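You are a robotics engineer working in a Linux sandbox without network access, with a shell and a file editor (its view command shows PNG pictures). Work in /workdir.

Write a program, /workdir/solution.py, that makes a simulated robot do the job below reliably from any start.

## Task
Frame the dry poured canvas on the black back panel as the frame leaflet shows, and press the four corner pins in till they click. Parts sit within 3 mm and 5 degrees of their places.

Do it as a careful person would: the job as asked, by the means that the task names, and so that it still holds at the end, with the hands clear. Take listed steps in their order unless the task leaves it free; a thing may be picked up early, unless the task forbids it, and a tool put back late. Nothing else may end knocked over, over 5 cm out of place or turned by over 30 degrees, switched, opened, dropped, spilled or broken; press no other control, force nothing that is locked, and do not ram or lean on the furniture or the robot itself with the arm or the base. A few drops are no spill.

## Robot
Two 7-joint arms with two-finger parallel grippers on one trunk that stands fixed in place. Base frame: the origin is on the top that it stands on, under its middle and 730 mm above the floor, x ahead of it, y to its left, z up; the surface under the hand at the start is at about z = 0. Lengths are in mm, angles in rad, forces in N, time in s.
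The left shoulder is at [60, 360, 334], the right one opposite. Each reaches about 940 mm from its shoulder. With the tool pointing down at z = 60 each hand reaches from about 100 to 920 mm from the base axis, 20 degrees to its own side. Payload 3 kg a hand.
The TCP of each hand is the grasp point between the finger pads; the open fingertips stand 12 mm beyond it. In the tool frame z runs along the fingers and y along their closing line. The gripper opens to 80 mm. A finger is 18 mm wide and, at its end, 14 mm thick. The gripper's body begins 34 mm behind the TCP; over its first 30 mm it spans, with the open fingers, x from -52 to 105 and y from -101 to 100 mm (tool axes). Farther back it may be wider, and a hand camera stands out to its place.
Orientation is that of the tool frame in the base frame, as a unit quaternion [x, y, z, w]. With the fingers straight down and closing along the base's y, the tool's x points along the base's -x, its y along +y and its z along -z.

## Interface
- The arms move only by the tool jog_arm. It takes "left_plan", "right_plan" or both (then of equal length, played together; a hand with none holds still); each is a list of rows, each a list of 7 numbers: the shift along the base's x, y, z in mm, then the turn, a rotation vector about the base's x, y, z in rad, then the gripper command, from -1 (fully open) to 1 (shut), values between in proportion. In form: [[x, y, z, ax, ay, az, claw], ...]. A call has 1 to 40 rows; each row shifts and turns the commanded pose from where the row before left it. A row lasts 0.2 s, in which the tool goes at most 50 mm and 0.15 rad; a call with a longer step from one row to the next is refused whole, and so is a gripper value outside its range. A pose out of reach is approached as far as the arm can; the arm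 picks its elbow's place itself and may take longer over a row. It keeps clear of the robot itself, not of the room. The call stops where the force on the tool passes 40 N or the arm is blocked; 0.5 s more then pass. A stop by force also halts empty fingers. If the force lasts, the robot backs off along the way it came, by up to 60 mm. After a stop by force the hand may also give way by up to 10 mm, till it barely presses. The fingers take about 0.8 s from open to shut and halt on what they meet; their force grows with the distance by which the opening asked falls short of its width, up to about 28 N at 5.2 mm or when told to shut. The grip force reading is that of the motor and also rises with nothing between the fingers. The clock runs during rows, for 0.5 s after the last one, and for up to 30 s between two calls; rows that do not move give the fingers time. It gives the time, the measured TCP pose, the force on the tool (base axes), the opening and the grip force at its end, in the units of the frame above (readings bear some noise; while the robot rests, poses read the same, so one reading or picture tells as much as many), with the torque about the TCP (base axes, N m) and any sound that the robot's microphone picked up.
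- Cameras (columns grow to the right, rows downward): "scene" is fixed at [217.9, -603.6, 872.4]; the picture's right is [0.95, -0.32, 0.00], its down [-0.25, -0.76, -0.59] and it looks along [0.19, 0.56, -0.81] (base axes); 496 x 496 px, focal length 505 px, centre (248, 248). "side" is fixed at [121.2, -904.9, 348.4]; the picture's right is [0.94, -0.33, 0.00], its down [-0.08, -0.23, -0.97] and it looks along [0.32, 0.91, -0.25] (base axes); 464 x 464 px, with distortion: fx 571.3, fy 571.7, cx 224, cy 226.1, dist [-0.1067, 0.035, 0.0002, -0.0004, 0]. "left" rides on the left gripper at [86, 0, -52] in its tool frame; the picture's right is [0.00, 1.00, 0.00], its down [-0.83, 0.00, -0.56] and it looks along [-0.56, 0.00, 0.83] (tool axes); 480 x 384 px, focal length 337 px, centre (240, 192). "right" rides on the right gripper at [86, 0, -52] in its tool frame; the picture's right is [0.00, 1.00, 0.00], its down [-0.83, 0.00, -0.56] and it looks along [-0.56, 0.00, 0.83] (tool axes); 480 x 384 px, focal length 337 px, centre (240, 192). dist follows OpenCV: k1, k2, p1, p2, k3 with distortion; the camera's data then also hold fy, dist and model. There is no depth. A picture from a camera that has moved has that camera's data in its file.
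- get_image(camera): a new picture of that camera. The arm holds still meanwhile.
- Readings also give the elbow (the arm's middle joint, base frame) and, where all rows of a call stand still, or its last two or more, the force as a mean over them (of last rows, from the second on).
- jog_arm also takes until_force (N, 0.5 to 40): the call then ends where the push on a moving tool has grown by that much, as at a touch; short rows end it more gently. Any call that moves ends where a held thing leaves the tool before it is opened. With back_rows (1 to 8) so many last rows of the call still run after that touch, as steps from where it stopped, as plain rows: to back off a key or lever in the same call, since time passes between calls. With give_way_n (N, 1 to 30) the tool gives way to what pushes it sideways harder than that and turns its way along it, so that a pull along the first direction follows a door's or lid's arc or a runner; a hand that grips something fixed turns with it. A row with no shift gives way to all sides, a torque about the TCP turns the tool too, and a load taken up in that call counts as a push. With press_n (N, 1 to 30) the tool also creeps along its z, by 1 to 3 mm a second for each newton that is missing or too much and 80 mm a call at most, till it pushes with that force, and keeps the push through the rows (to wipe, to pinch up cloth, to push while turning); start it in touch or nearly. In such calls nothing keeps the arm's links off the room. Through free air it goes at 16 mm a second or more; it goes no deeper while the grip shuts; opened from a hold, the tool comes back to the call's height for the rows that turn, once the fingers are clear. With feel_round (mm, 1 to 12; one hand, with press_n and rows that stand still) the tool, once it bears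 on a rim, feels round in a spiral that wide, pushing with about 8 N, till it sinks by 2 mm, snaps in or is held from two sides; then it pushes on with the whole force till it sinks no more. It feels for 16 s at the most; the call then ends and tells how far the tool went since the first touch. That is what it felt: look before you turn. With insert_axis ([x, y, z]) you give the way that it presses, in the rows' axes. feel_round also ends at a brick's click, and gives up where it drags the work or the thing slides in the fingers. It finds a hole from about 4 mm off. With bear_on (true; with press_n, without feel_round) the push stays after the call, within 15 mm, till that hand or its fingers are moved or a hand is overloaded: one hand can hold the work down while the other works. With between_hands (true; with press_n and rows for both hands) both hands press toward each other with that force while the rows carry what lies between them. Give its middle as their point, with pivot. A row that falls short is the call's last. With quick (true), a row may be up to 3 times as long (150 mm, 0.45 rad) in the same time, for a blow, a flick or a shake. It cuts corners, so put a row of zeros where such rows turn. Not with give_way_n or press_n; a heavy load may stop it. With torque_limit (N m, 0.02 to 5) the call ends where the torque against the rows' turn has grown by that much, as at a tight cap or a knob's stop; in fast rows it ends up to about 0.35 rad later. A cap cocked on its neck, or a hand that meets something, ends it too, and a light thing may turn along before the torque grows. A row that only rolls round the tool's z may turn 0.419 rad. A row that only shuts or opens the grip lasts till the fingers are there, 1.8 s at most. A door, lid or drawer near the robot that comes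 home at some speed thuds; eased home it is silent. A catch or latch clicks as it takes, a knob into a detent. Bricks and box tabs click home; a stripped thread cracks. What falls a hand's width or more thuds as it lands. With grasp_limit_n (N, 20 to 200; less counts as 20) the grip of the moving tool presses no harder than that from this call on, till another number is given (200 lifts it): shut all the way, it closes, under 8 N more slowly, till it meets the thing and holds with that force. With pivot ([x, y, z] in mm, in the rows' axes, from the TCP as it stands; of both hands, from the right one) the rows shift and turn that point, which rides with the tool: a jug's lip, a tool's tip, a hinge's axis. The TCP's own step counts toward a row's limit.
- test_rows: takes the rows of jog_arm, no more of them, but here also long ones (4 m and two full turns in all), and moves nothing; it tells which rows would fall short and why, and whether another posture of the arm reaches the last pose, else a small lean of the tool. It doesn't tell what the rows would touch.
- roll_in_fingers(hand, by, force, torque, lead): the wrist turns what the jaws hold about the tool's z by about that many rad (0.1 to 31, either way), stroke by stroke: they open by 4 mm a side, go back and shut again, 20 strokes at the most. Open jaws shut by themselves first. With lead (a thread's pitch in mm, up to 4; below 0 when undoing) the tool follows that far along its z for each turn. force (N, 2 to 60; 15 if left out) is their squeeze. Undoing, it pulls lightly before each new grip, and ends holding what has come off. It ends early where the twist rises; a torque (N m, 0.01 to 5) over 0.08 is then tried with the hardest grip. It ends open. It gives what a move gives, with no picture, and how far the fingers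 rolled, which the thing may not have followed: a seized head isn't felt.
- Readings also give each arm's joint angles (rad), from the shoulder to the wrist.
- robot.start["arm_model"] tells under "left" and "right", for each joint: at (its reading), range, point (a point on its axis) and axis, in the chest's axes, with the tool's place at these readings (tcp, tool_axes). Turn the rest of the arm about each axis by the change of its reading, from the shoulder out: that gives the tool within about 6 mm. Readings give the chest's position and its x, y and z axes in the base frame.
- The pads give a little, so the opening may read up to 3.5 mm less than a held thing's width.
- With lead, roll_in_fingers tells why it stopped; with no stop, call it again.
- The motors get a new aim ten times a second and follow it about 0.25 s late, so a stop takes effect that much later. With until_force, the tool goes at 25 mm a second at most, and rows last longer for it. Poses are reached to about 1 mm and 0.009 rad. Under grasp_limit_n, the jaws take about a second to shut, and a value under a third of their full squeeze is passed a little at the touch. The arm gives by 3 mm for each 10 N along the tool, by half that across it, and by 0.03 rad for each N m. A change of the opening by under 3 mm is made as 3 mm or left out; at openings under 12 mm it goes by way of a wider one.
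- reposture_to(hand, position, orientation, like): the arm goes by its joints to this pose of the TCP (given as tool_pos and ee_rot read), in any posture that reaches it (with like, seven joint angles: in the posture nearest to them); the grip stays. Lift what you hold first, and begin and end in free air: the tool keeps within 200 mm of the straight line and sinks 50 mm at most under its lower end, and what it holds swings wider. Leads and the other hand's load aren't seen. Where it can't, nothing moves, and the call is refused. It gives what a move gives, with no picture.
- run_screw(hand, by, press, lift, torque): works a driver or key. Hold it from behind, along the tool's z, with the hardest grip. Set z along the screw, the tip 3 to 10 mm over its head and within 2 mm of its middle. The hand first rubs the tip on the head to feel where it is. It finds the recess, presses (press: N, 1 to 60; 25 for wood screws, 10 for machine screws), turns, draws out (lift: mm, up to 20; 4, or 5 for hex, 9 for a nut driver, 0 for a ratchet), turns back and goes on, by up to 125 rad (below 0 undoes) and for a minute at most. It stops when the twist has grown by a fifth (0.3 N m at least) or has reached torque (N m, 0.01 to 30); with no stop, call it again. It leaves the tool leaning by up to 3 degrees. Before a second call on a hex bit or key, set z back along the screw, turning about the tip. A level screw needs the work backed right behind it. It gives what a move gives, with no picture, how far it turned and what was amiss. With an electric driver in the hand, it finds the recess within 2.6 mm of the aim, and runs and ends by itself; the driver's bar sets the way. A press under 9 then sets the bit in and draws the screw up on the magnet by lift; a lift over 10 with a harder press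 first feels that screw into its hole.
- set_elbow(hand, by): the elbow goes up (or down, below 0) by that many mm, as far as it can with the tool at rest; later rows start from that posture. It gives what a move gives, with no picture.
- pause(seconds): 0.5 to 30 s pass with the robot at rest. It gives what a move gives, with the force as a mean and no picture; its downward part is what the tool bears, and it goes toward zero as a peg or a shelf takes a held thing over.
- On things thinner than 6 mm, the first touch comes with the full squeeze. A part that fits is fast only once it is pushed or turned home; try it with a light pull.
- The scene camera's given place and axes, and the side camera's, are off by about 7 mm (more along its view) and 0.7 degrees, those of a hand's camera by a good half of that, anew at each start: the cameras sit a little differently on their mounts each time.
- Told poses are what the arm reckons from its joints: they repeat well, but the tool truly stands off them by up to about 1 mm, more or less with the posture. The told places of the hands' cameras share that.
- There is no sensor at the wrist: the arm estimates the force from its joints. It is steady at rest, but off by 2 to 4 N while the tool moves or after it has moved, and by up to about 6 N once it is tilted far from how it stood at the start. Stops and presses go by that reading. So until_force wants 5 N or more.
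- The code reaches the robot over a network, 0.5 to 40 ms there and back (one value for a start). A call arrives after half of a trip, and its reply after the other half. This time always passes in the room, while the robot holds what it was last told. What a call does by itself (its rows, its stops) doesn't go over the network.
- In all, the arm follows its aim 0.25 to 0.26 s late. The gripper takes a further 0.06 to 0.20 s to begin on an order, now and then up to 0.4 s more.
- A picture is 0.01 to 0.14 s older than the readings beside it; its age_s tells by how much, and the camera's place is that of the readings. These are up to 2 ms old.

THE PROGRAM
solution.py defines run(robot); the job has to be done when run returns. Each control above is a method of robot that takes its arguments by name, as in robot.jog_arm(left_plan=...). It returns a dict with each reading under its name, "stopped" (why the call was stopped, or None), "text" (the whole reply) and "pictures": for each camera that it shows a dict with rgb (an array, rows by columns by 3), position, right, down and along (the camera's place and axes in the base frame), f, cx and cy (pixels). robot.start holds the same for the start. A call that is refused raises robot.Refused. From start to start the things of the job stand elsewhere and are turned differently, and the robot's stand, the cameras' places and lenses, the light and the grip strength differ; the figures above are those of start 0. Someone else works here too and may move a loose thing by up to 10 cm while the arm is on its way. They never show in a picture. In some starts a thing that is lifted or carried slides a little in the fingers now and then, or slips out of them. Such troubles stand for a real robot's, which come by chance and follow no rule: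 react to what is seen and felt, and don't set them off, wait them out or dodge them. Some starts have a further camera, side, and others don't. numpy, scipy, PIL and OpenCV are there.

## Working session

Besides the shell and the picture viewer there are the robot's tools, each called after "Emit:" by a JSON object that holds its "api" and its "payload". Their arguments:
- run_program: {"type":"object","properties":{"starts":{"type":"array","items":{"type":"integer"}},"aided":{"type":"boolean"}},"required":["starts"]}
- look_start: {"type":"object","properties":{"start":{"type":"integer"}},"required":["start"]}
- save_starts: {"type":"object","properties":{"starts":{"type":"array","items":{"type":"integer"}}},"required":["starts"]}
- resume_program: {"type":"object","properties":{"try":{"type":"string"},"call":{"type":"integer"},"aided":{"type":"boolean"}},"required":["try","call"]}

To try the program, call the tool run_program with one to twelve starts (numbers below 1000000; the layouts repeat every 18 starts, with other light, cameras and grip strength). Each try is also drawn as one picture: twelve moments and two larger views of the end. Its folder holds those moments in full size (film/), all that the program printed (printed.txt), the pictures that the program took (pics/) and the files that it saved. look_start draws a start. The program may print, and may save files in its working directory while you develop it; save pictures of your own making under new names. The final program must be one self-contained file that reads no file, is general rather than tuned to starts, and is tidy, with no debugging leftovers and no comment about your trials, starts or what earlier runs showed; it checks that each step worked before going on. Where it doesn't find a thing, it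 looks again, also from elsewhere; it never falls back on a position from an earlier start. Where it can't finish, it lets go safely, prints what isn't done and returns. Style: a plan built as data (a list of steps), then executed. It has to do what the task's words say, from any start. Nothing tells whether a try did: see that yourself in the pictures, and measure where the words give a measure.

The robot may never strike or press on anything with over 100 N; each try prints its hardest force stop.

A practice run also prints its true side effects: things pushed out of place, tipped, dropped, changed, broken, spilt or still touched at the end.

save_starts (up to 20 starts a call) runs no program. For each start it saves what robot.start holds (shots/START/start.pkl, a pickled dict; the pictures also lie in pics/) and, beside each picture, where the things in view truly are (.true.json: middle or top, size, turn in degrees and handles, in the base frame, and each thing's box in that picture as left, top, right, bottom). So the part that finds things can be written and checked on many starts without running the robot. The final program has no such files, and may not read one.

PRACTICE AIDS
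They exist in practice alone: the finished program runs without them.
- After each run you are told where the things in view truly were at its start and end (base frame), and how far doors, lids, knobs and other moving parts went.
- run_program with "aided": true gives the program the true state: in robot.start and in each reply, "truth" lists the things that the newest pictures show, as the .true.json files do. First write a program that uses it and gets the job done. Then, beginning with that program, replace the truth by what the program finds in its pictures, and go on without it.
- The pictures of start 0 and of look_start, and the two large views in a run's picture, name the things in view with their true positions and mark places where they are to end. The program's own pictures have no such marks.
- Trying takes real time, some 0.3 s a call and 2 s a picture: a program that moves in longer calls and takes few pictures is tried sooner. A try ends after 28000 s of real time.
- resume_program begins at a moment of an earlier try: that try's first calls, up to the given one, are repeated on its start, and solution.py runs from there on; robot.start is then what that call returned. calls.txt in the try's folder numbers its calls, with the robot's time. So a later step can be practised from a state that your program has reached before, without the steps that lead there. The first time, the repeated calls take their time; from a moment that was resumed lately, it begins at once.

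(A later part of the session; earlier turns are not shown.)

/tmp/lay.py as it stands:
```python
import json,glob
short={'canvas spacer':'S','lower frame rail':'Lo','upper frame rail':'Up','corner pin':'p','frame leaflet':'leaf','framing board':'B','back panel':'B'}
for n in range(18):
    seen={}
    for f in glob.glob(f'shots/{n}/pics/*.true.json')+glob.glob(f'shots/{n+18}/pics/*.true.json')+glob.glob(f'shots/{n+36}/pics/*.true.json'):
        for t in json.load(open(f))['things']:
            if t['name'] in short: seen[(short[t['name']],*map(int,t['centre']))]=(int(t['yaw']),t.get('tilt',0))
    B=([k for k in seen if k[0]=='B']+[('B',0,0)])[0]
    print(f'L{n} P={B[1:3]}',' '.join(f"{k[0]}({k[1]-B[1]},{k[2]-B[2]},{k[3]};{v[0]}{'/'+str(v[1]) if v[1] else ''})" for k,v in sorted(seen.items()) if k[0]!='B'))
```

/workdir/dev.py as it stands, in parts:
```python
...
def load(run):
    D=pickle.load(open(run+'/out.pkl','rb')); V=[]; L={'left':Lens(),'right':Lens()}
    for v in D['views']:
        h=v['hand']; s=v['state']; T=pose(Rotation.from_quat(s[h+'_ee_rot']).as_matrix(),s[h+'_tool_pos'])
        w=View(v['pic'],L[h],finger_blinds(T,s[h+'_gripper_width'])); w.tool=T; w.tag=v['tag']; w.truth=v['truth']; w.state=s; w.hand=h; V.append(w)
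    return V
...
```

```bash
cd /workdir && python3 /tmp/lay.py; cat exp/head.py; ls exp runs; cat show.py montage.py
```

```text
L0 P=(353, -52) Lo(-79,127,29;-3) Lo(-52,280,29;-8) S(-158,-147,13;92) S(-69,-291,25;58) Up(0,339,29;0) Up(140,56,29;-88) leaf(278,-19,133;-88) p(-155,41,13;-163/103) p(-49,-128,17;139/83) p(63,-118,17;110/83) p(123,-85,17;29/83)
L1 P=(353, -52) Lo(66,156,29;-15) Lo(68,301,29;3) S(-155,-236,23;34/9) S(-60,-280,25;-90) Up(0,223,29;0) Up(0,339,29;0) leaf(292,-43,133;-92) p(-172,-374,6;65/83) p(-172,-373,6;65/83) p(-158,14,12;177/65) p(16,-182,17;-106/83) p(124,-136,17;60/83)
L2 P=(303, 98) Lo(-42,183,29;180) Lo(0,281,29;0) S(-162,-196,21;-112/13) S(-9,-369,25;1) Up(0,223,29;0) Up(63,343,29;12) leaf(294,0,133;-90) p(-152,-342,13;-172/105) p(141,-24,18;29/119) p(142,-53,16;20/77) p(153,-98,13;25/103)
L3 P=(353, -52) Lo(0,165,29;0) Lo(0,281,29;0) S(-135,-210,25;101) S(-60,-280,25;-90) Up(-68,355,29;168) Up(139,29,29;86) leaf(290,78,133;-90) p(-142,-100,17;155/116) p(20,-133,17;-82/83) p(46,-181,17;-70/83) p(183,-118,5;171/83)
L4 P=(353, -52) Lo(-162,-6,26;69/12) Lo(0,281,29;0) S(-159,-244,21;-71/15) S(-60,-280,25;-90) Up(-42,187,29;0) Up(0,339,29;0) leaf(292,-3,133;-89) p(-120,-128,17;160/83) p(0,136,17;6/83) p(5,-123,21;-139/93) p(182,-32,5;-164/83)
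L5 P=(353, -52) Lo(-115,188,29;169) Lo(39,278,29;-3) S(-82,-133,25;179) S(-60,-280,25;-90) Up(-95,126,29;179) Up(-50,339,29;-6) leaf(277,12,133;-88) p(-168,-301,5;163/83) p(-144,72,15;154/76) p(-121,-163,17;85/83) p(125,35,21;41/93)
L6 P=(0, 0) Lo(303,163,29;0) Lo(303,279,29;0) S(172,-308,25;93) S(292,-374,25;-4) Up(303,221,29;0) Up(352,332,29;6) leaf(573,20,133;-92) p(179,-165,17;120/83) p(237,-181,17;65/83) p(346,135,17;110/83) p(415,-169,17;-27/83)
L7 P=(303, 48) Lo(0,281,29;0) Lo(61,133,29;-177) S(-115,-280,25;-90) S(-60,-280,25;-90) Up(0,339,29;0) Up(39,226,29;174) leaf(292,-7,133;-90) p(-156,-275,12;-152/102) p(-146,-38,15;154/74) p(-122,-135,17;148/83) p(152,-106,12;40/65)
L8 P=(353, 48) Lo(0,165,29;0) Lo(68,274,29;3) S(-176,-264,10;96/90) S(-115,-280,25;-90) Up(-21,339,29;-4) Up(0,223,29;0) leaf(284,-40,133;-90) p(-196,-172,5;-136/83) p(-157,-75,12;150/101) p(-150,129,13;-39/106) p(-119,-19,17;-21/83)
L9 P=(353, 48) Lo(0,281,29;0) Lo(46,170,29;-2) S(-128,-120,25;89) S(-95,-291,25;30) Up(0,223,29;0) Up(0,339,29;0) leaf(285,87,133;-91) p(-137,-355,17;101/80) p(-133,100,17;-99/82) p(22,-386,12;-93/65) p(121,-146,17;80/83)
L10 P=(303, 98) Lo(0,165,29;0) Lo(0,281,29;0) S(-139,-250,25;65) S(-60,-280,25;-90) Up(0,223,29;0) Up(0,339,29;0) leaf(289,7,133;-93) p(-121,-374,16;-9/79) p(-13,-135,17;-57/83) p(143,57,17;45/116) p(160,78,5;-16/83)
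L11 P=(0, 0) Lo(303,163,29;0) Lo(303,279,29;0) S(188,-282,25;-90) S(243,-282,25;-90) Up(303,221,29;0) Up(303,337,29;0) leaf(592,-27,133;-90) p(140,-242,5;173/83) p(231,-120,17;47/83) p(378,-160,40;-90) p(446,10,16;30/113)
L12 P=(353, 98) Lo(-55,156,29;17) Lo(0,281,29;0) S(-161,-258,21;73/15) S(172,-284,10;87/90) Up(-63,350,29;-169) Up(0,223,29;0) leaf(297,-24,133;-91) p(-77,-377,17;-104/116) p(158,-61,12;28/65)
L13 P=(353, -2) Lo(0,165,29;0) Lo(0,281,29;0) S(-141,-297,25;-92) S(-60,-280,25;-90) Up(-35,377,29;-1) Up(0,223,29;0) leaf(290,28,133;-91) p(-152,76,13;-152/104) p(-87,129,17;-68/83) p(94,-121,17;-39/83) p(158,16,5;-44/83)
L14 P=(353, 48) Lo(0,165,29;0) Lo(0,281,29;0) S(-115,-280,25;-90) S(-60,-280,25;-90) Up(-18,345,29;-170) Up(0,223,29;0) leaf(298,-28,133;-90) p(145,-13,15;53/111) p(151,35,12;0/65)
L15 P=(353, -52) Lo(0,281,29;0) Lo(20,174,29;-1) S(-115,-280,25;-90) S(-60,-280,25;-90) Up(0,223,29;0) Up(0,339,29;0) leaf(258,-85,133;-90) p(-183,-267,5;-17/83) p(-130,-120,17;148/83) p(-80,-386,12;-88/65) p(136,-35,17;-26/83)
L16 P=(353, 48) Lo(-17,135,29;-3) Lo(0,281,29;0) S(-135,-265,25;88) S(-60,-280,25;-90) Up(22,231,29;175) Up(90,365,29;-175) leaf(294,0,133;-90) p(-124,73,17;94/83) p(-66,-385,12;-92/65) p(143,-177,17;18/83) p(156,-35,12;-27/65)
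L17 P=(303, -52) Lo(-40,268,29;-4) Lo(61,138,29;179) S(-115,-280,25;-90) S(-61,-288,25;77) Up(-69,187,29;-4) Up(52,345,29;-175) leaf(283,27,133;-89) p(-142,5,16;173/77) p(-127,-55,17;-103/83) p(-107,-134,17;169/83) p(-6,-138,17;-109/83)

import pickle, time
np.set_printoptions(precision=2,suppress=True,linewidth=200)
DOWN=turn('y',180); CAM=np.array([86.,0,-52])
def tool(p,yaw=0,pitch=0,roll=0): return shift(*p)@turn('z',yaw)@turn('y',pitch)@turn('x',roll)@DOWN
def fingers(T,w): return [box((-13,13),(s*(w/2-4),s*(w/2+30)),(-40,14),T) for s in (-1,1)]
def panel_shape(half=100,r=3.8,rt=2.7,zt=6,h=9,hole=3.5,th=9,pi=(40,30),po=(90,40),hc=90):
    S=Shape([box((-half,half),(-half,half),(-th,0))]).add_prism([(-half,-th),(half,-th),(half,0),(-half,0)],half,4)
    for a in(-1,1):
        for b in (-1,1):
            for x,y in (pi,po,po[::-1]): S.lathes.append((np.array([a*x,b*y,0.]),[(0,0),(r,0),(r,zt),(rt,h),(0,h)]))
            S.rings.append((np.array([a*hc,b*hc,0.]),hole,1))
    return S
def STOPS(P): return [box((-41,41),(100.5,110),(-9,-2.3),P@turn('z',a)) for a in (0,90,180,270)]
def calibrate(V,S,P,zfree=False):
    M={h:np.eye(4) for h in('left','right')}
    for reach in (14,10,7,5,3,2,2,1.5):
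        H=np.diag(np.r_[[1/16]*3,[1/0.01**2]*3,[1/16]*3,[1/0.01**2]*3,1e-4,1e-4,1e-4 if zfree else 1e6,1e12,1e12,1]*0.01); g=np.zeros(18); res=[]
        for v in V:
            v.camera=v.told@M[v.hand]
            at,sl,mf,w=v.edge_equations(S,P,reach,STOPS(P))
            J=np.zeros((len(at),18)); k=0 if v.hand=='left' else 6
            J[:,k:k+6]=-motion_rows(at,sl,v.camera); J[:,12:]=motion_rows(at,sl,P)
            H+=J.T*w@J; g+=J.T@(w*mf); res.append(np.sqrt((w*mf**2).sum()/w.sum()))
        d=np.linalg.solve(H,g); M['left']=M['left']@twist(d[:6]); M['right']=M['right']@twist(d[6:12]); P=P@twist(d[12:])
    return M,P,res
def spacer_shape(L=74,h=16,H=25,m=49,c=3,w=10,wm=10):
    return Shape([box((-L,L),(-w,w),(0,h)),box((-m,m),(-wm,wm),(h,H-c))]).add_prism([(-L,0),(L,0),(L,h),(m,h),(m,H-c),(m-c,H),(-m+c,H),(-m,H-c),(-m,h),(-L,h)],w)
def lower_shape(L=100,H=34,h=17,m=79.5,w=10,r=3.5,hc=90):
    S=Shape([box((-L,L),(-w,w),(0,h)),box((-m,m),(-w,w),(h,H))]).add_prism([(-L,0),(L,0),(L,h),(m,h),(m,H),(-m,H),(-m,h),(-L,h)],w)
    S.rings=[(np.array([s*hc,0,h]),r,1) for s in(-1,1)]; return S
def upper_shape(L=100,H=34,h=17,m=79.5,w=10,r=3.5,hc=90):
    S=Shape([box((-L,L),(-w,w),(h,H)),box((-m,m),(-w,w),(0,h))]).add_prism([(-m,0),(m,0),(m,h),(L,h),(L,H),(-L,H),(-L,h),(-m,h)],w)
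    S.rings=[(np.array([s*hc,0,H]),r,1) for s in(-1,1)]; return S
def pin_shape(rh=7.5,lh=9,rs=3,rt=1.5,lt=3,L=49,ch=0.5):
    S=Shape([]); S.lathes.append((np.zeros(3),[(0,-L),(rt,-L),(rs,-L+lt),(rs,-lh),(rh,-lh),(rh,-ch),(rh-ch,0),(0,0)])); return S
def deg(T): return untwist(T)*[1,1,1,57.3,57.3,57.3]
class X:
    def __init__(s,robot):
        s.robot=robot; s.st=dict(robot.start); s.out=[]; s.log=open('log.txt','w'); s.M={'left':np.eye(4),'right':np.eye(4)}
        s.claw={h:(-1 if s.st[h+'_gripper_force']<5 and s.st[h+'_gripper_width']>78 else 1 if s.st[h+'_gripper_force']>5 else 1-s.st[h+'_gripper_width']/40) for h in('left','right')}; s.n=0
    def p(s,*a): print(f'[{s.n}]',*a,file=s.log,flush=True)
    def T(s,h): return pose(Rotation.from_quat(s.st[h+'_ee_rot']).as_matrix(),s.st[h+'_tool_pos'])
    def F(s,h): return np.array(s.st[h+'_contact_force'])
    def rows(s,h,Ts,step=40,n=None):
        A=s.T(h); rows=[]
        for B in Ts:
            d=step_between(A,B); k=n or int(max(np.linalg.norm(d[:3])/step,np.linalg.norm(d[3:])/0.13))+1
            rows+=[[*map(float,d/k),s.claw[h]]]*k; A=B
        return rows
    def jog(s,**k):
        s.n+=1; r=s.robot.jog_arm(**k); s.st.update(r); return r
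    def say(s,h,tag,goal=None):
        r=s.st; s.p(tag,h,'pos',np.array(r[h+'_tool_pos']),'err',None if goal is None else step_between(goal,s.T(h))*[1,1,1,57.3,57.3,57.3],'F',s.F(h),'Tq',r[h+'_torque'],'w',r[h+'_gripper_width'],r[h+'_gripper_force'],r.get('stopped'),[l for l in r['text'].split('\n') if 'sound' in l.lower() or 'click' in l or 'thud' in l])
    def move(s,h,*Ts,step=40,tag=None,**k):
        r=s.jog(**{h+'_plan':s.rows(h,Ts,step)},**k)
        if tag or r['stopped'] or np.linalg.norm(s.T(h)[:3,3]-Ts[-1][:3,3])>2: s.say(h,tag,Ts[-1])
        return r
    def still(s,h,n=3,tag='still',**k):
        r=s.jog(**{h+'_plan':[[0,0,0,0,0,0,s.claw[h]]]*n},**k); s.say(h,tag); return r
    def grip(s,h,w,n=3,**k):
        s.claw[h]=1-w/40; return s.still(h,n,'grip %g'%w,**k)
    def shot(s,h,tag=''):
        s.n+=1; g=s.robot.get_image(camera=h); s.truth=g.get('truth')
        s.out.append(dict(tag=tag,hand=h,pic=g['pictures'][h],state={k:v for k,v in s.st.items() if k not in('text','pictures','truth','arm_model')},truth=g.get('truth')))
        v=View(g['pictures'][h],h,fingers(s.T(h),s.st[h+'_gripper_width'])); v.camera=v.told@s.M[h]; return v
    def look(s,h,campos,pitch,yaw=0,tag=''):
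        s.move(h,tool(campos,yaw,pitch)@shift(*-CAM)); return s.shot(h,tag)
    def aim(s,h,target,dist,pitch,yaw,tag=''):
        return s.look(h,np.array(target)-dist*tool((0,0,0),yaw,pitch)[:3,:3]@[-0.562,0,0.827],pitch,yaw,tag)
    def save(s): pickle.dump(dict(views=s.out,start=s.robot.start),open('out.pkl','wb'))
    def park(s,h): s.move(h,shift(z=max(0,200-s.T(h)[2,3]))@s.T(h),tool((420,430,300) if h=='left' else (440,-600,300)))
    def tell(s,*names):
        for t in s.truth or []:
            if any(n in t['name'] for n in names): s.p('   truth',t['name'],t['centre'],t['yaw'],t.get('tilt'))
    def calibrate(x):
        x.park('left'); x.move('right',tool([380,-330,350]))
        x.look('right',[330,20,440],34,0,'first')
        P=np.array([t['centre'] for t in x.truth if t['name'] in('back panel','framing board')][0]); P[2]=21; V=[]
        for h,s in (('right',-1),('left',1)):
            if s>0: x.move(h,tool([380,200,300]))
            V+=[x.aim(h,P,240,20,s*50,'cal'),x.aim(h,P,240,-5,0,'cal'),x.aim(h,P,240,34,0,'cal'),x.aim(h,P,240,10,-s*100,'cal')]
            x.park(h)
        x.M,x.P,res=calibrate(V,panel_shape(),shift(*P))
        x.p('panel',deg(x.P),np.array(res)); pickle.dump((x.M,x.P),open('/tmp/cal.pkl','wb')); x.p(repr({k:untwist(m).round(6).tolist() for k,m in x.M.items()}),untwist(x.P).round(6).tolist())

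    def where(x,name,near):
        c=[t for t in x.truth if name in t['name']]
        return min(c,key=lambda t:np.linalg.norm(np.array(t['centre'])-near))
    def bar(x,h,name,S,H,near,yaw,D,off=0,depth=13,force=15,open_to=40):
        P=x.P; T=shift(*near)
        x.aim(h,near,200,20,yaw,name)
        while True:
            t=x.where(name,T[:3,3]); a=(t['yaw']-yaw+90)%180-90+yaw
            T=shift(*t['centre'])@turn('z',a)@shift(z=-H/2)
            V=[x.aim(h,T[:3,3],200,20,a,name),x.aim(h,T[:3,3],200,10,a-30,name)]
            T,sh=fit(S,T,V,(3,3,.3,.1,.1,3)); x.p(name,deg(inverse(P)@T),sh)
            G=T@shift(off,0,H+12-depth)@DOWN
            x.claw[h]=1-open_to/40
            x.move(h,shift(z=40)@G,tag='above'); x.shot(h,'above')
            if x.where(name,T[:3,3])['centre']==t['centre']: break
        x.move(h,G,step=15,tag='at'); x.grip(h,0,5)
        held=inverse(x.T(h))@T
        x.move(h,shift(z=70)@x.T(h),step=20,tag='lifted')
        v=x.shot(h,'held'); T2,sh=fit(S,x.T(h)@held,[v],(2,1,1,2,1,1)); x.p('held',deg(held),deg(inverse(x.T(h))@T2),sh); held=inverse(x.T(h))@T2
        goal=P@D@inverse(held)
        x.move(h,shift(z=70)@goal,shift(z=40 if H>30 else 16)@goal,tag='over')
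        v=x.shot(h,'over'); T2,sh=fit(S,x.T(h)@held,[v],(2,1,1,2,1,1)); held=inverse(x.T(h))@T2
        P2,sh2=fit(panel_shape(),P,[v],(1,1,.3,.1,.1,.5),placed(T2,S.boxes)+STOPS(P)+x.boxes,reaches=(4,3,2,2)); x.p('panel',deg(inverse(P)@P2),sh2,'part',deg(inverse(P2@D)@T2),sh)
        goal=P2@D@inverse(held)
        x.move(h,shift(z=-4 if H<30 else depth-0.5)@goal,step=2,until_force=force,tag='down'); x.still(h)
        v=x.shot(h,'down'); x.p(x.where(name,(P@D)[:3,3]))
        x.grip(h,28); x.move(h,shift(z=80)@x.T(h)); x.shot(h,'left'); x.p(x.where(name,(P@D)[:3,3])); x.boxes+=placed(P@D,S.boxes)
    def both(s,L,R,step=30,tag='both',**k):
        d=[step_between(s.T(h),T) for h,T in(('left',L),('right',R))]
        n=int(max(max(np.linalg.norm(e[:3])/step,np.linalg.norm(e[3:])/.13) for e in d))+1
        s.jog(left_plan=s.rows('left',[L],n=n),right_plan=s.rows('right',[R],n=n),**k); s.say('left',tag,L); s.say('right',tag,R)
    def carry(s,d,n,tag='carry',**k):
        r=s.jog(**{h+'_plan':[[*map(float,np.array(d)/n),0,0,0,s.claw[h]]]*n for h in('left','right')},**k); s.say('left',tag); s.say('right',tag); s.p(r['text'][:0],'gap',s.T('left')[:3,3]-s.T('right')[:3,3])

    def known(x):
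        x.M={k:twist(v) for k,v in {'left': [-0.688608, -1.92962, -1.738991, 0.004788, -0.006183, -7.2e-05], 'right': [0.486193, 1.735717, -8.058233, -0.002005, -4.9e-05, -0.002551]}.items()}
        x.P=twist([352.243383, 47.6, 20.874631, 1e-06, 0.0, 0.001]); x.boxes=[box((-75,75),(-75,75),(0,33),x.P)]
    def reset(x,h,T,like):
        x.n+=1; r=x.robot.reposture_to(hand=h,position=T[:3,3].tolist(),orientation=Rotation.from_matrix(T[:3,:3]).as_quat().tolist(),like=like); x.st.update(r); x.say(h,'reposture',T); x.p(r[h+'_joint angles'],r['t'])

    def pin(x,h,near,corner,yaw,beta=45):
        S=pin_shape(); P=x.P; near=np.array(near,float)
        x.aim(h,near,200,20,0,'pin')
        while True:
            t=x.where('pin',near); near=np.array(t['centre'])
            T=shift(*near)@turn('z',t['yaw']+90)@turn('y',t['tilt'])@shift(z=24.5)
            V=[x.aim(h,near,170,15,30,'pin'),x.aim(h,near,170,15,-30,'pin')]
            for v in V: chroma(v)
            c=[fit(S,shift(*near)@turn('z',t['yaw']+a)@turn('y',t['tilt'])@shift(z=24.5),V,(3,3,3,5,5,.01)) for a in (0,90,180,270)]
            T,sh=max(c,key=lambda c:c[1]); x.p('pin',t,[round(k[1],2) for k in c],apply(T,(0,0,-24.5)),T[:3,2])
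            d=-T[:3,2]; y=unit(np.cross(UP,d)); up=np.cross(d,y); b=math.radians(beta)
            z=math.cos(b)*d-math.sin(b)*up; X_=math.sin(b)*d+math.cos(b)*up
            G=pose(np.c_[X_,np.cross(z,X_),z],apply(T,(0,0,-4.5)))@shift(3,0,-8)
            x.claw[h]=1-28/40
            x.move(h,shift(z=90)@G,shift(z=30)@G,tag='above'); x.shot(h,'above')
            if x.where('pin',near)['centre']==t['centre']: break
        x.move(h,G,step=5,tag='at',until_force=8); x.grip(h,0,5); held=inverse(x.T(h))@T
        x.move(h,shift(z=100)@x.T(h),step=20,tag='lifted')
        def seen(tag):
            v=x.shot(h,tag); chroma(v); T2,sh=fit(S,x.T(h)@held,[v],(2,2,2,4,4,.01),reaches=(12,8,6,4,3,2,2)); H=inverse(x.T(h))@T2
            t=x.where('pin',T2[:3,3]); x.p(tag,'head',held[:3,3],H[:3,3],'tip',apply(held,(0,0,-49)),apply(H,(0,0,-49)),sh,'centre',apply(T2,(0,0,-24.5)),t['centre'],t['tilt'],t['yaw']); return H
        held=seen('held')
        hole=apply(P,(*corner,34)); R=tool((0,0,0),yaw,-beta); a=R[:3,:3]@held[:3,2]; R=twist(np.r_[0,0,0,np.cross(a,UP)])@R
        goal=shift(*(hole-apply(R@held,(0,0,-49))))@R
        x.move(h,shift(z=50)@goal,shift(z=5)@goal,tag='over'); seen('over')
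        x.move(h,shift(z=-20)@goal,step=2,until_force=6,tag='in'); seen('down')
        x.grip(h,26); x.move(h,x.T(h)@shift(z=-50)); x.shot(h,'left'); x.p(x.where('pin',hole))
        G=tool(hole+[0,0,12+9],yaw); x.claw[h]=1
        x.move(h,shift(z=60)@G,shift(z=25)@G); x.shot(h,'press')
        x.move(h,shift(z=-8)@G,step=2,until_force=8,tag='touch'); x.p(x.st['text'][:300]); x.shot(h,'press'); x.p(x.where('pin',hole))
        x.move(h,shift(z=-12)@G,step=2,until_force=30,tag='press'); x.p(x.st['text']);  x.shot(h,'press'); x.p(x.where('pin',hole))
        x.claw[h]=-1; x.move(h,shift(z=100)@G)
def chroma(v):
    s=cv2.GaussianBlur(v.rgb,(0,0),0.7)
    c=np.clip(1-(s[...,2]+4)/(s[...,0]+4),0,0.8)*200
    im=np.dstack([c,s.mean(2)*0.3,0*c]).astype(np.float32)
    v.slopes=[cv2.Scharr(im,-1,dx,1-dx,scale=1/32) for dx in (1,0)]
exp:
e1.py
e2.py
e3.py
e4.py
e5.py
e6.py
head.py

runs:
002_start11
003_start11
005_start0
005_start1
006_start12
007_start180
007_start181
007_start182
007_start183
007_start184
007_start185
007_start188
007_start189
007_start190
007_start192
007_start194
007_start197
008_start11
009_start11
010_start14
011_start14
012_start14
013_start14
014_start14
import sys,pickle,glob,numpy as np
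from PIL import Image
d=sorted(glob.glob('runs/*/'))[-1] if sys.argv[1]=='-' else sys.argv[1]
V=[v for v in pickle.load(open(d+'/out.pkl','rb'))['views'] if v['tag'] in sys.argv[4:] or len(sys.argv)<5]
cols=int(sys.argv[2]); s=float(sys.argv[3]); w,h=int(480*s),int(384*s)
W=Image.new('RGB',(cols*w,h*((len(V)+cols-1)//cols)))
for j,v in enumerate(V): W.paste(Image.fromarray(np.asarray(v['pic']['rgb'])[::-1,::-1]).resize((w,h),Image.LANCZOS),(j%cols*w,j//cols*h))
W.save('v/a.png')
import sys
from PIL import Image
def montage(files,out,cols,scale=1.0,rot=False):
    ims=[Image.open(f).convert('RGB') for f in files]
    if rot: ims=[i.rotate(180) for i in ims]
    w=int(max(i.width for i in ims)*scale);h=int(max(i.height for i in ims)*scale)
    W=Image.new('RGB',(cols*w,h*((len(ims)+cols-1)//cols)))
    for j,i in enumerate(ims): W.paste(i.resize((int(i.width*scale),int(i.height*scale)),Image.LANCZOS),((j%cols)*w,(j//cols)*h))
    W.save(out)
if __name__=='__main__':
    montage(sys.argv[5:],sys.argv[1],int(sys.argv[2]),float(sys.argv[3]),int(sys.argv[4]))
```

View /workdir/start0/pics/000_scene.png

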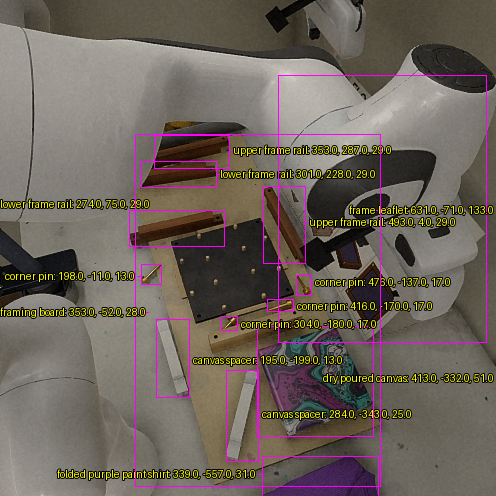

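```bash
cd /workdir && rm -f v/a.png && python3 show.py runs/007_start180 5 0.75 && cat exp/e1.py | head -40
```

```text
def run(robot):
    x=X(robot); x.calibrate(); P=x.P; h='left'; x.move('right',tool((440,-600,300),-70,-25)); x.shot('right','room'); x.move('right',tool((440,-600,300),-20,-45)); x.shot('right','room');x.park('right'); x.move(h,tool((350,100,250),-90)); S=spacer_shape()
    for src,dst,off in (((-60,-280),40,0),((-115,-280),-40,0)):
        T=P@shift(*src,-8)@turn('z',-90)
        V=[x.aim(h,T[:3,3],200,20,-90,'spacer'),x.aim(h,T[:3,3],200,10,-130,'spacer')]
        T,sh=fit(S,T,V,(3,3,.3,.1,.1,3)); x.p('spacer',deg(inverse(P)@T),sh)
        G=T@shift(0,0,24)@DOWN
        x.claw[h]=1-40/40
        x.move(h,shift(z=40)@G,tag='above'); x.move(h,G,step=15,tag='at'); x.grip(h,0,5)
        held=inverse(x.T(h))@T
        x.move(h,shift(z=70)@x.T(h),step=20,tag='lifted')
        v=x.shot(h,'held'); T2,sh=fit(S,x.T(h)@held,[v],(2,1,1,2,1,1)); x.p('held',deg(held),deg(inverse(x.T(h))@T2),sh); held=inverse(x.T(h))@T2
        D=P@shift(dst,0,0)@turn('z',-90)
        goal=D@inverse(held)
        x.move(h,shift(z=60)@goal,shift(z=16)@goal,tag='over'); x.move(h,shift(z=14)@goal,tag='over2'); x.move(h,shift(z=14)@goal,tag='over3'); x.still(h)
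        v=x.shot(h,'over'); T2,sh=fit(S,x.T(h)@held,[v],(2,1,1,2,1,1)); x.p('seen',deg(inverse(D)@T2),sh)
        x.move(h,shift(z=-2)@goal,step=2,until_force=8,tag='down'); x.still(h); x.still(h)
        v=x.shot(h,'down'); x.tell('spacer')
        x.grip(h,40); x.move(h,shift(z=80)@x.T(h))
    x.aim(h,P[:3,3],240,20,-60,'done'); x.tell('spacer')
    x.save()
```

View /workdir/v/a.png

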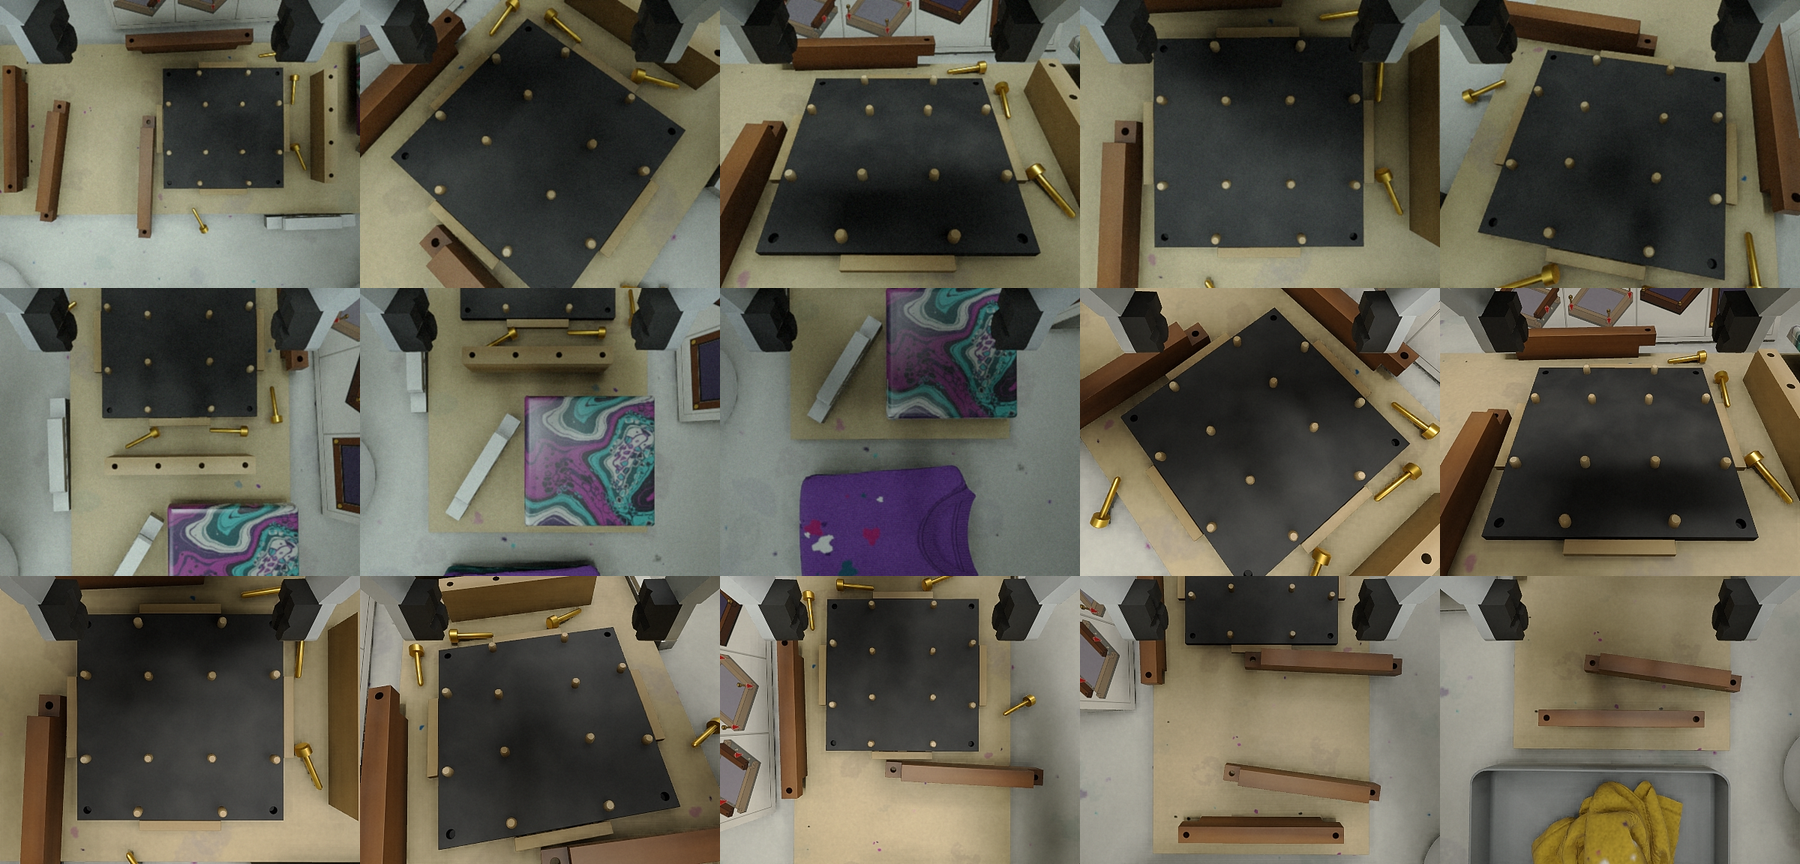

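```bash
cd /workdir && python3 -c "
import pickle,pprint
D=pickle.load(open('shots/0/start.pkl','rb'))
print([k for k in D]); 
for h in ('left','right'):
    m=D['arm_model'][h]; print(h); pprint.pprint(m,width=200,compact=True)
"; ls shots; rm -f v/a.png; python3 montage.py v/a.png 3 1.2 0 shots/6/pics/000_scene.png shots/11/pics/000_scene.png start0/pics/000_side.png
```

```text
['stopped', 'text', 't', 'left_tool_pos', 'left_ee_rot', 'left_contact_force', 'left_torque', 'left_gripper_width', 'left_gripper_force', 'left_joint angles', 'left_elbow', 'right_tool_pos', 'right_ee_rot', 'right_contact_force', 'right_torque', 'right_gripper_width', 'right_gripper_force', 'right_joint angles', 'right_elbow', 'chest position', 'chest axes', 'pictures', 'arm_model']
left
{'at': [0.3564, 0.09285, 0.06754, 1.88304, -0.00646, 1.16588, 0.42569],
 'axis': [[0.0, 0.0, -1.0], [0.3489, 0.9371, 0.0], [-0.087, 0.0324, -0.9957], [0.4111, 0.9116, -0.0063], [-0.8368, 0.3801, 0.394], [0.4134, 0.9106, -0.0003], [0.0003, 0.0002, 1.0]],
 'point': [[60.0, 360.0, 0.0], [60.0, 360.0, 0.0], [87.5, 349.8, 314.7], [162.3, 316.0, 307.0], [513.5, 157.1, 231.6], [513.5, 157.1, 231.6], [593.6, 120.7, 124.5]],
 'range': [[-2.86234, 2.86234], [-1.72788, 1.72788], [-2.86234, 2.86234], [0.10472, 3.03687], [-2.86234, 2.86234], [-0.57596, 3.12414], [-3.64774, 2.07694]],
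 'slides': [False, False, False, False, False, False, False],
 'tcp': [593.6, 120.7, 24.5],
 'tool_axes': [[-1.0, 0.0005, 0.0003], [0.0005, 1.0, -0.0002], [-0.0003, -0.0002, -1.0]]}
right
{'at': [-0.00576, -0.41923, 0.08063, 2.45131, 0.03683, 1.11038, 0.05253],
 'axis': [[0.0, 0.0, 1.0], [0.0057, 1.0, 0.0], [-0.407, 0.0023, 0.9134], [-0.0678, 0.9972, -0.0328], [0.8939, 0.0462, -0.446], [-0.0514, 0.9987, 0.0003], [-0.0018, 0.0002, -1.0]],
 'point': [[60.0, -360.0, 0.0], [60.0, -360.0, 0.0], [-68.6, -359.3, 288.7], [6.5, -353.1, 322.1], [386.3, -330.4, 224.7], [386.3, -330.4, 224.7], [474.0, -325.9, 117.5]],
 'range': [[-2.86234, 2.86234], [-1.72788, 1.72788], [-2.86234, 2.86234], [0.10472, 3.03687], [-2.86234, 2.86234], [-0.57596, 3.12414], [-3.64774, 2.07694]],
 'slides': [False, False, False, False, False, False, False],
 'tcp': [473.9, -325.9, 17.5],
 'tool_axes': [[-1.0, 0.0011, 0.0018], [0.0011, 1.0, 0.0002], [-0.0018, 0.0002, -1.0]]}
0
1
10
1000
1001
11
12
13
14
15
16
17
18
19
2
20
21
3
36
37
38
4
5
54
6
7
8
9
```

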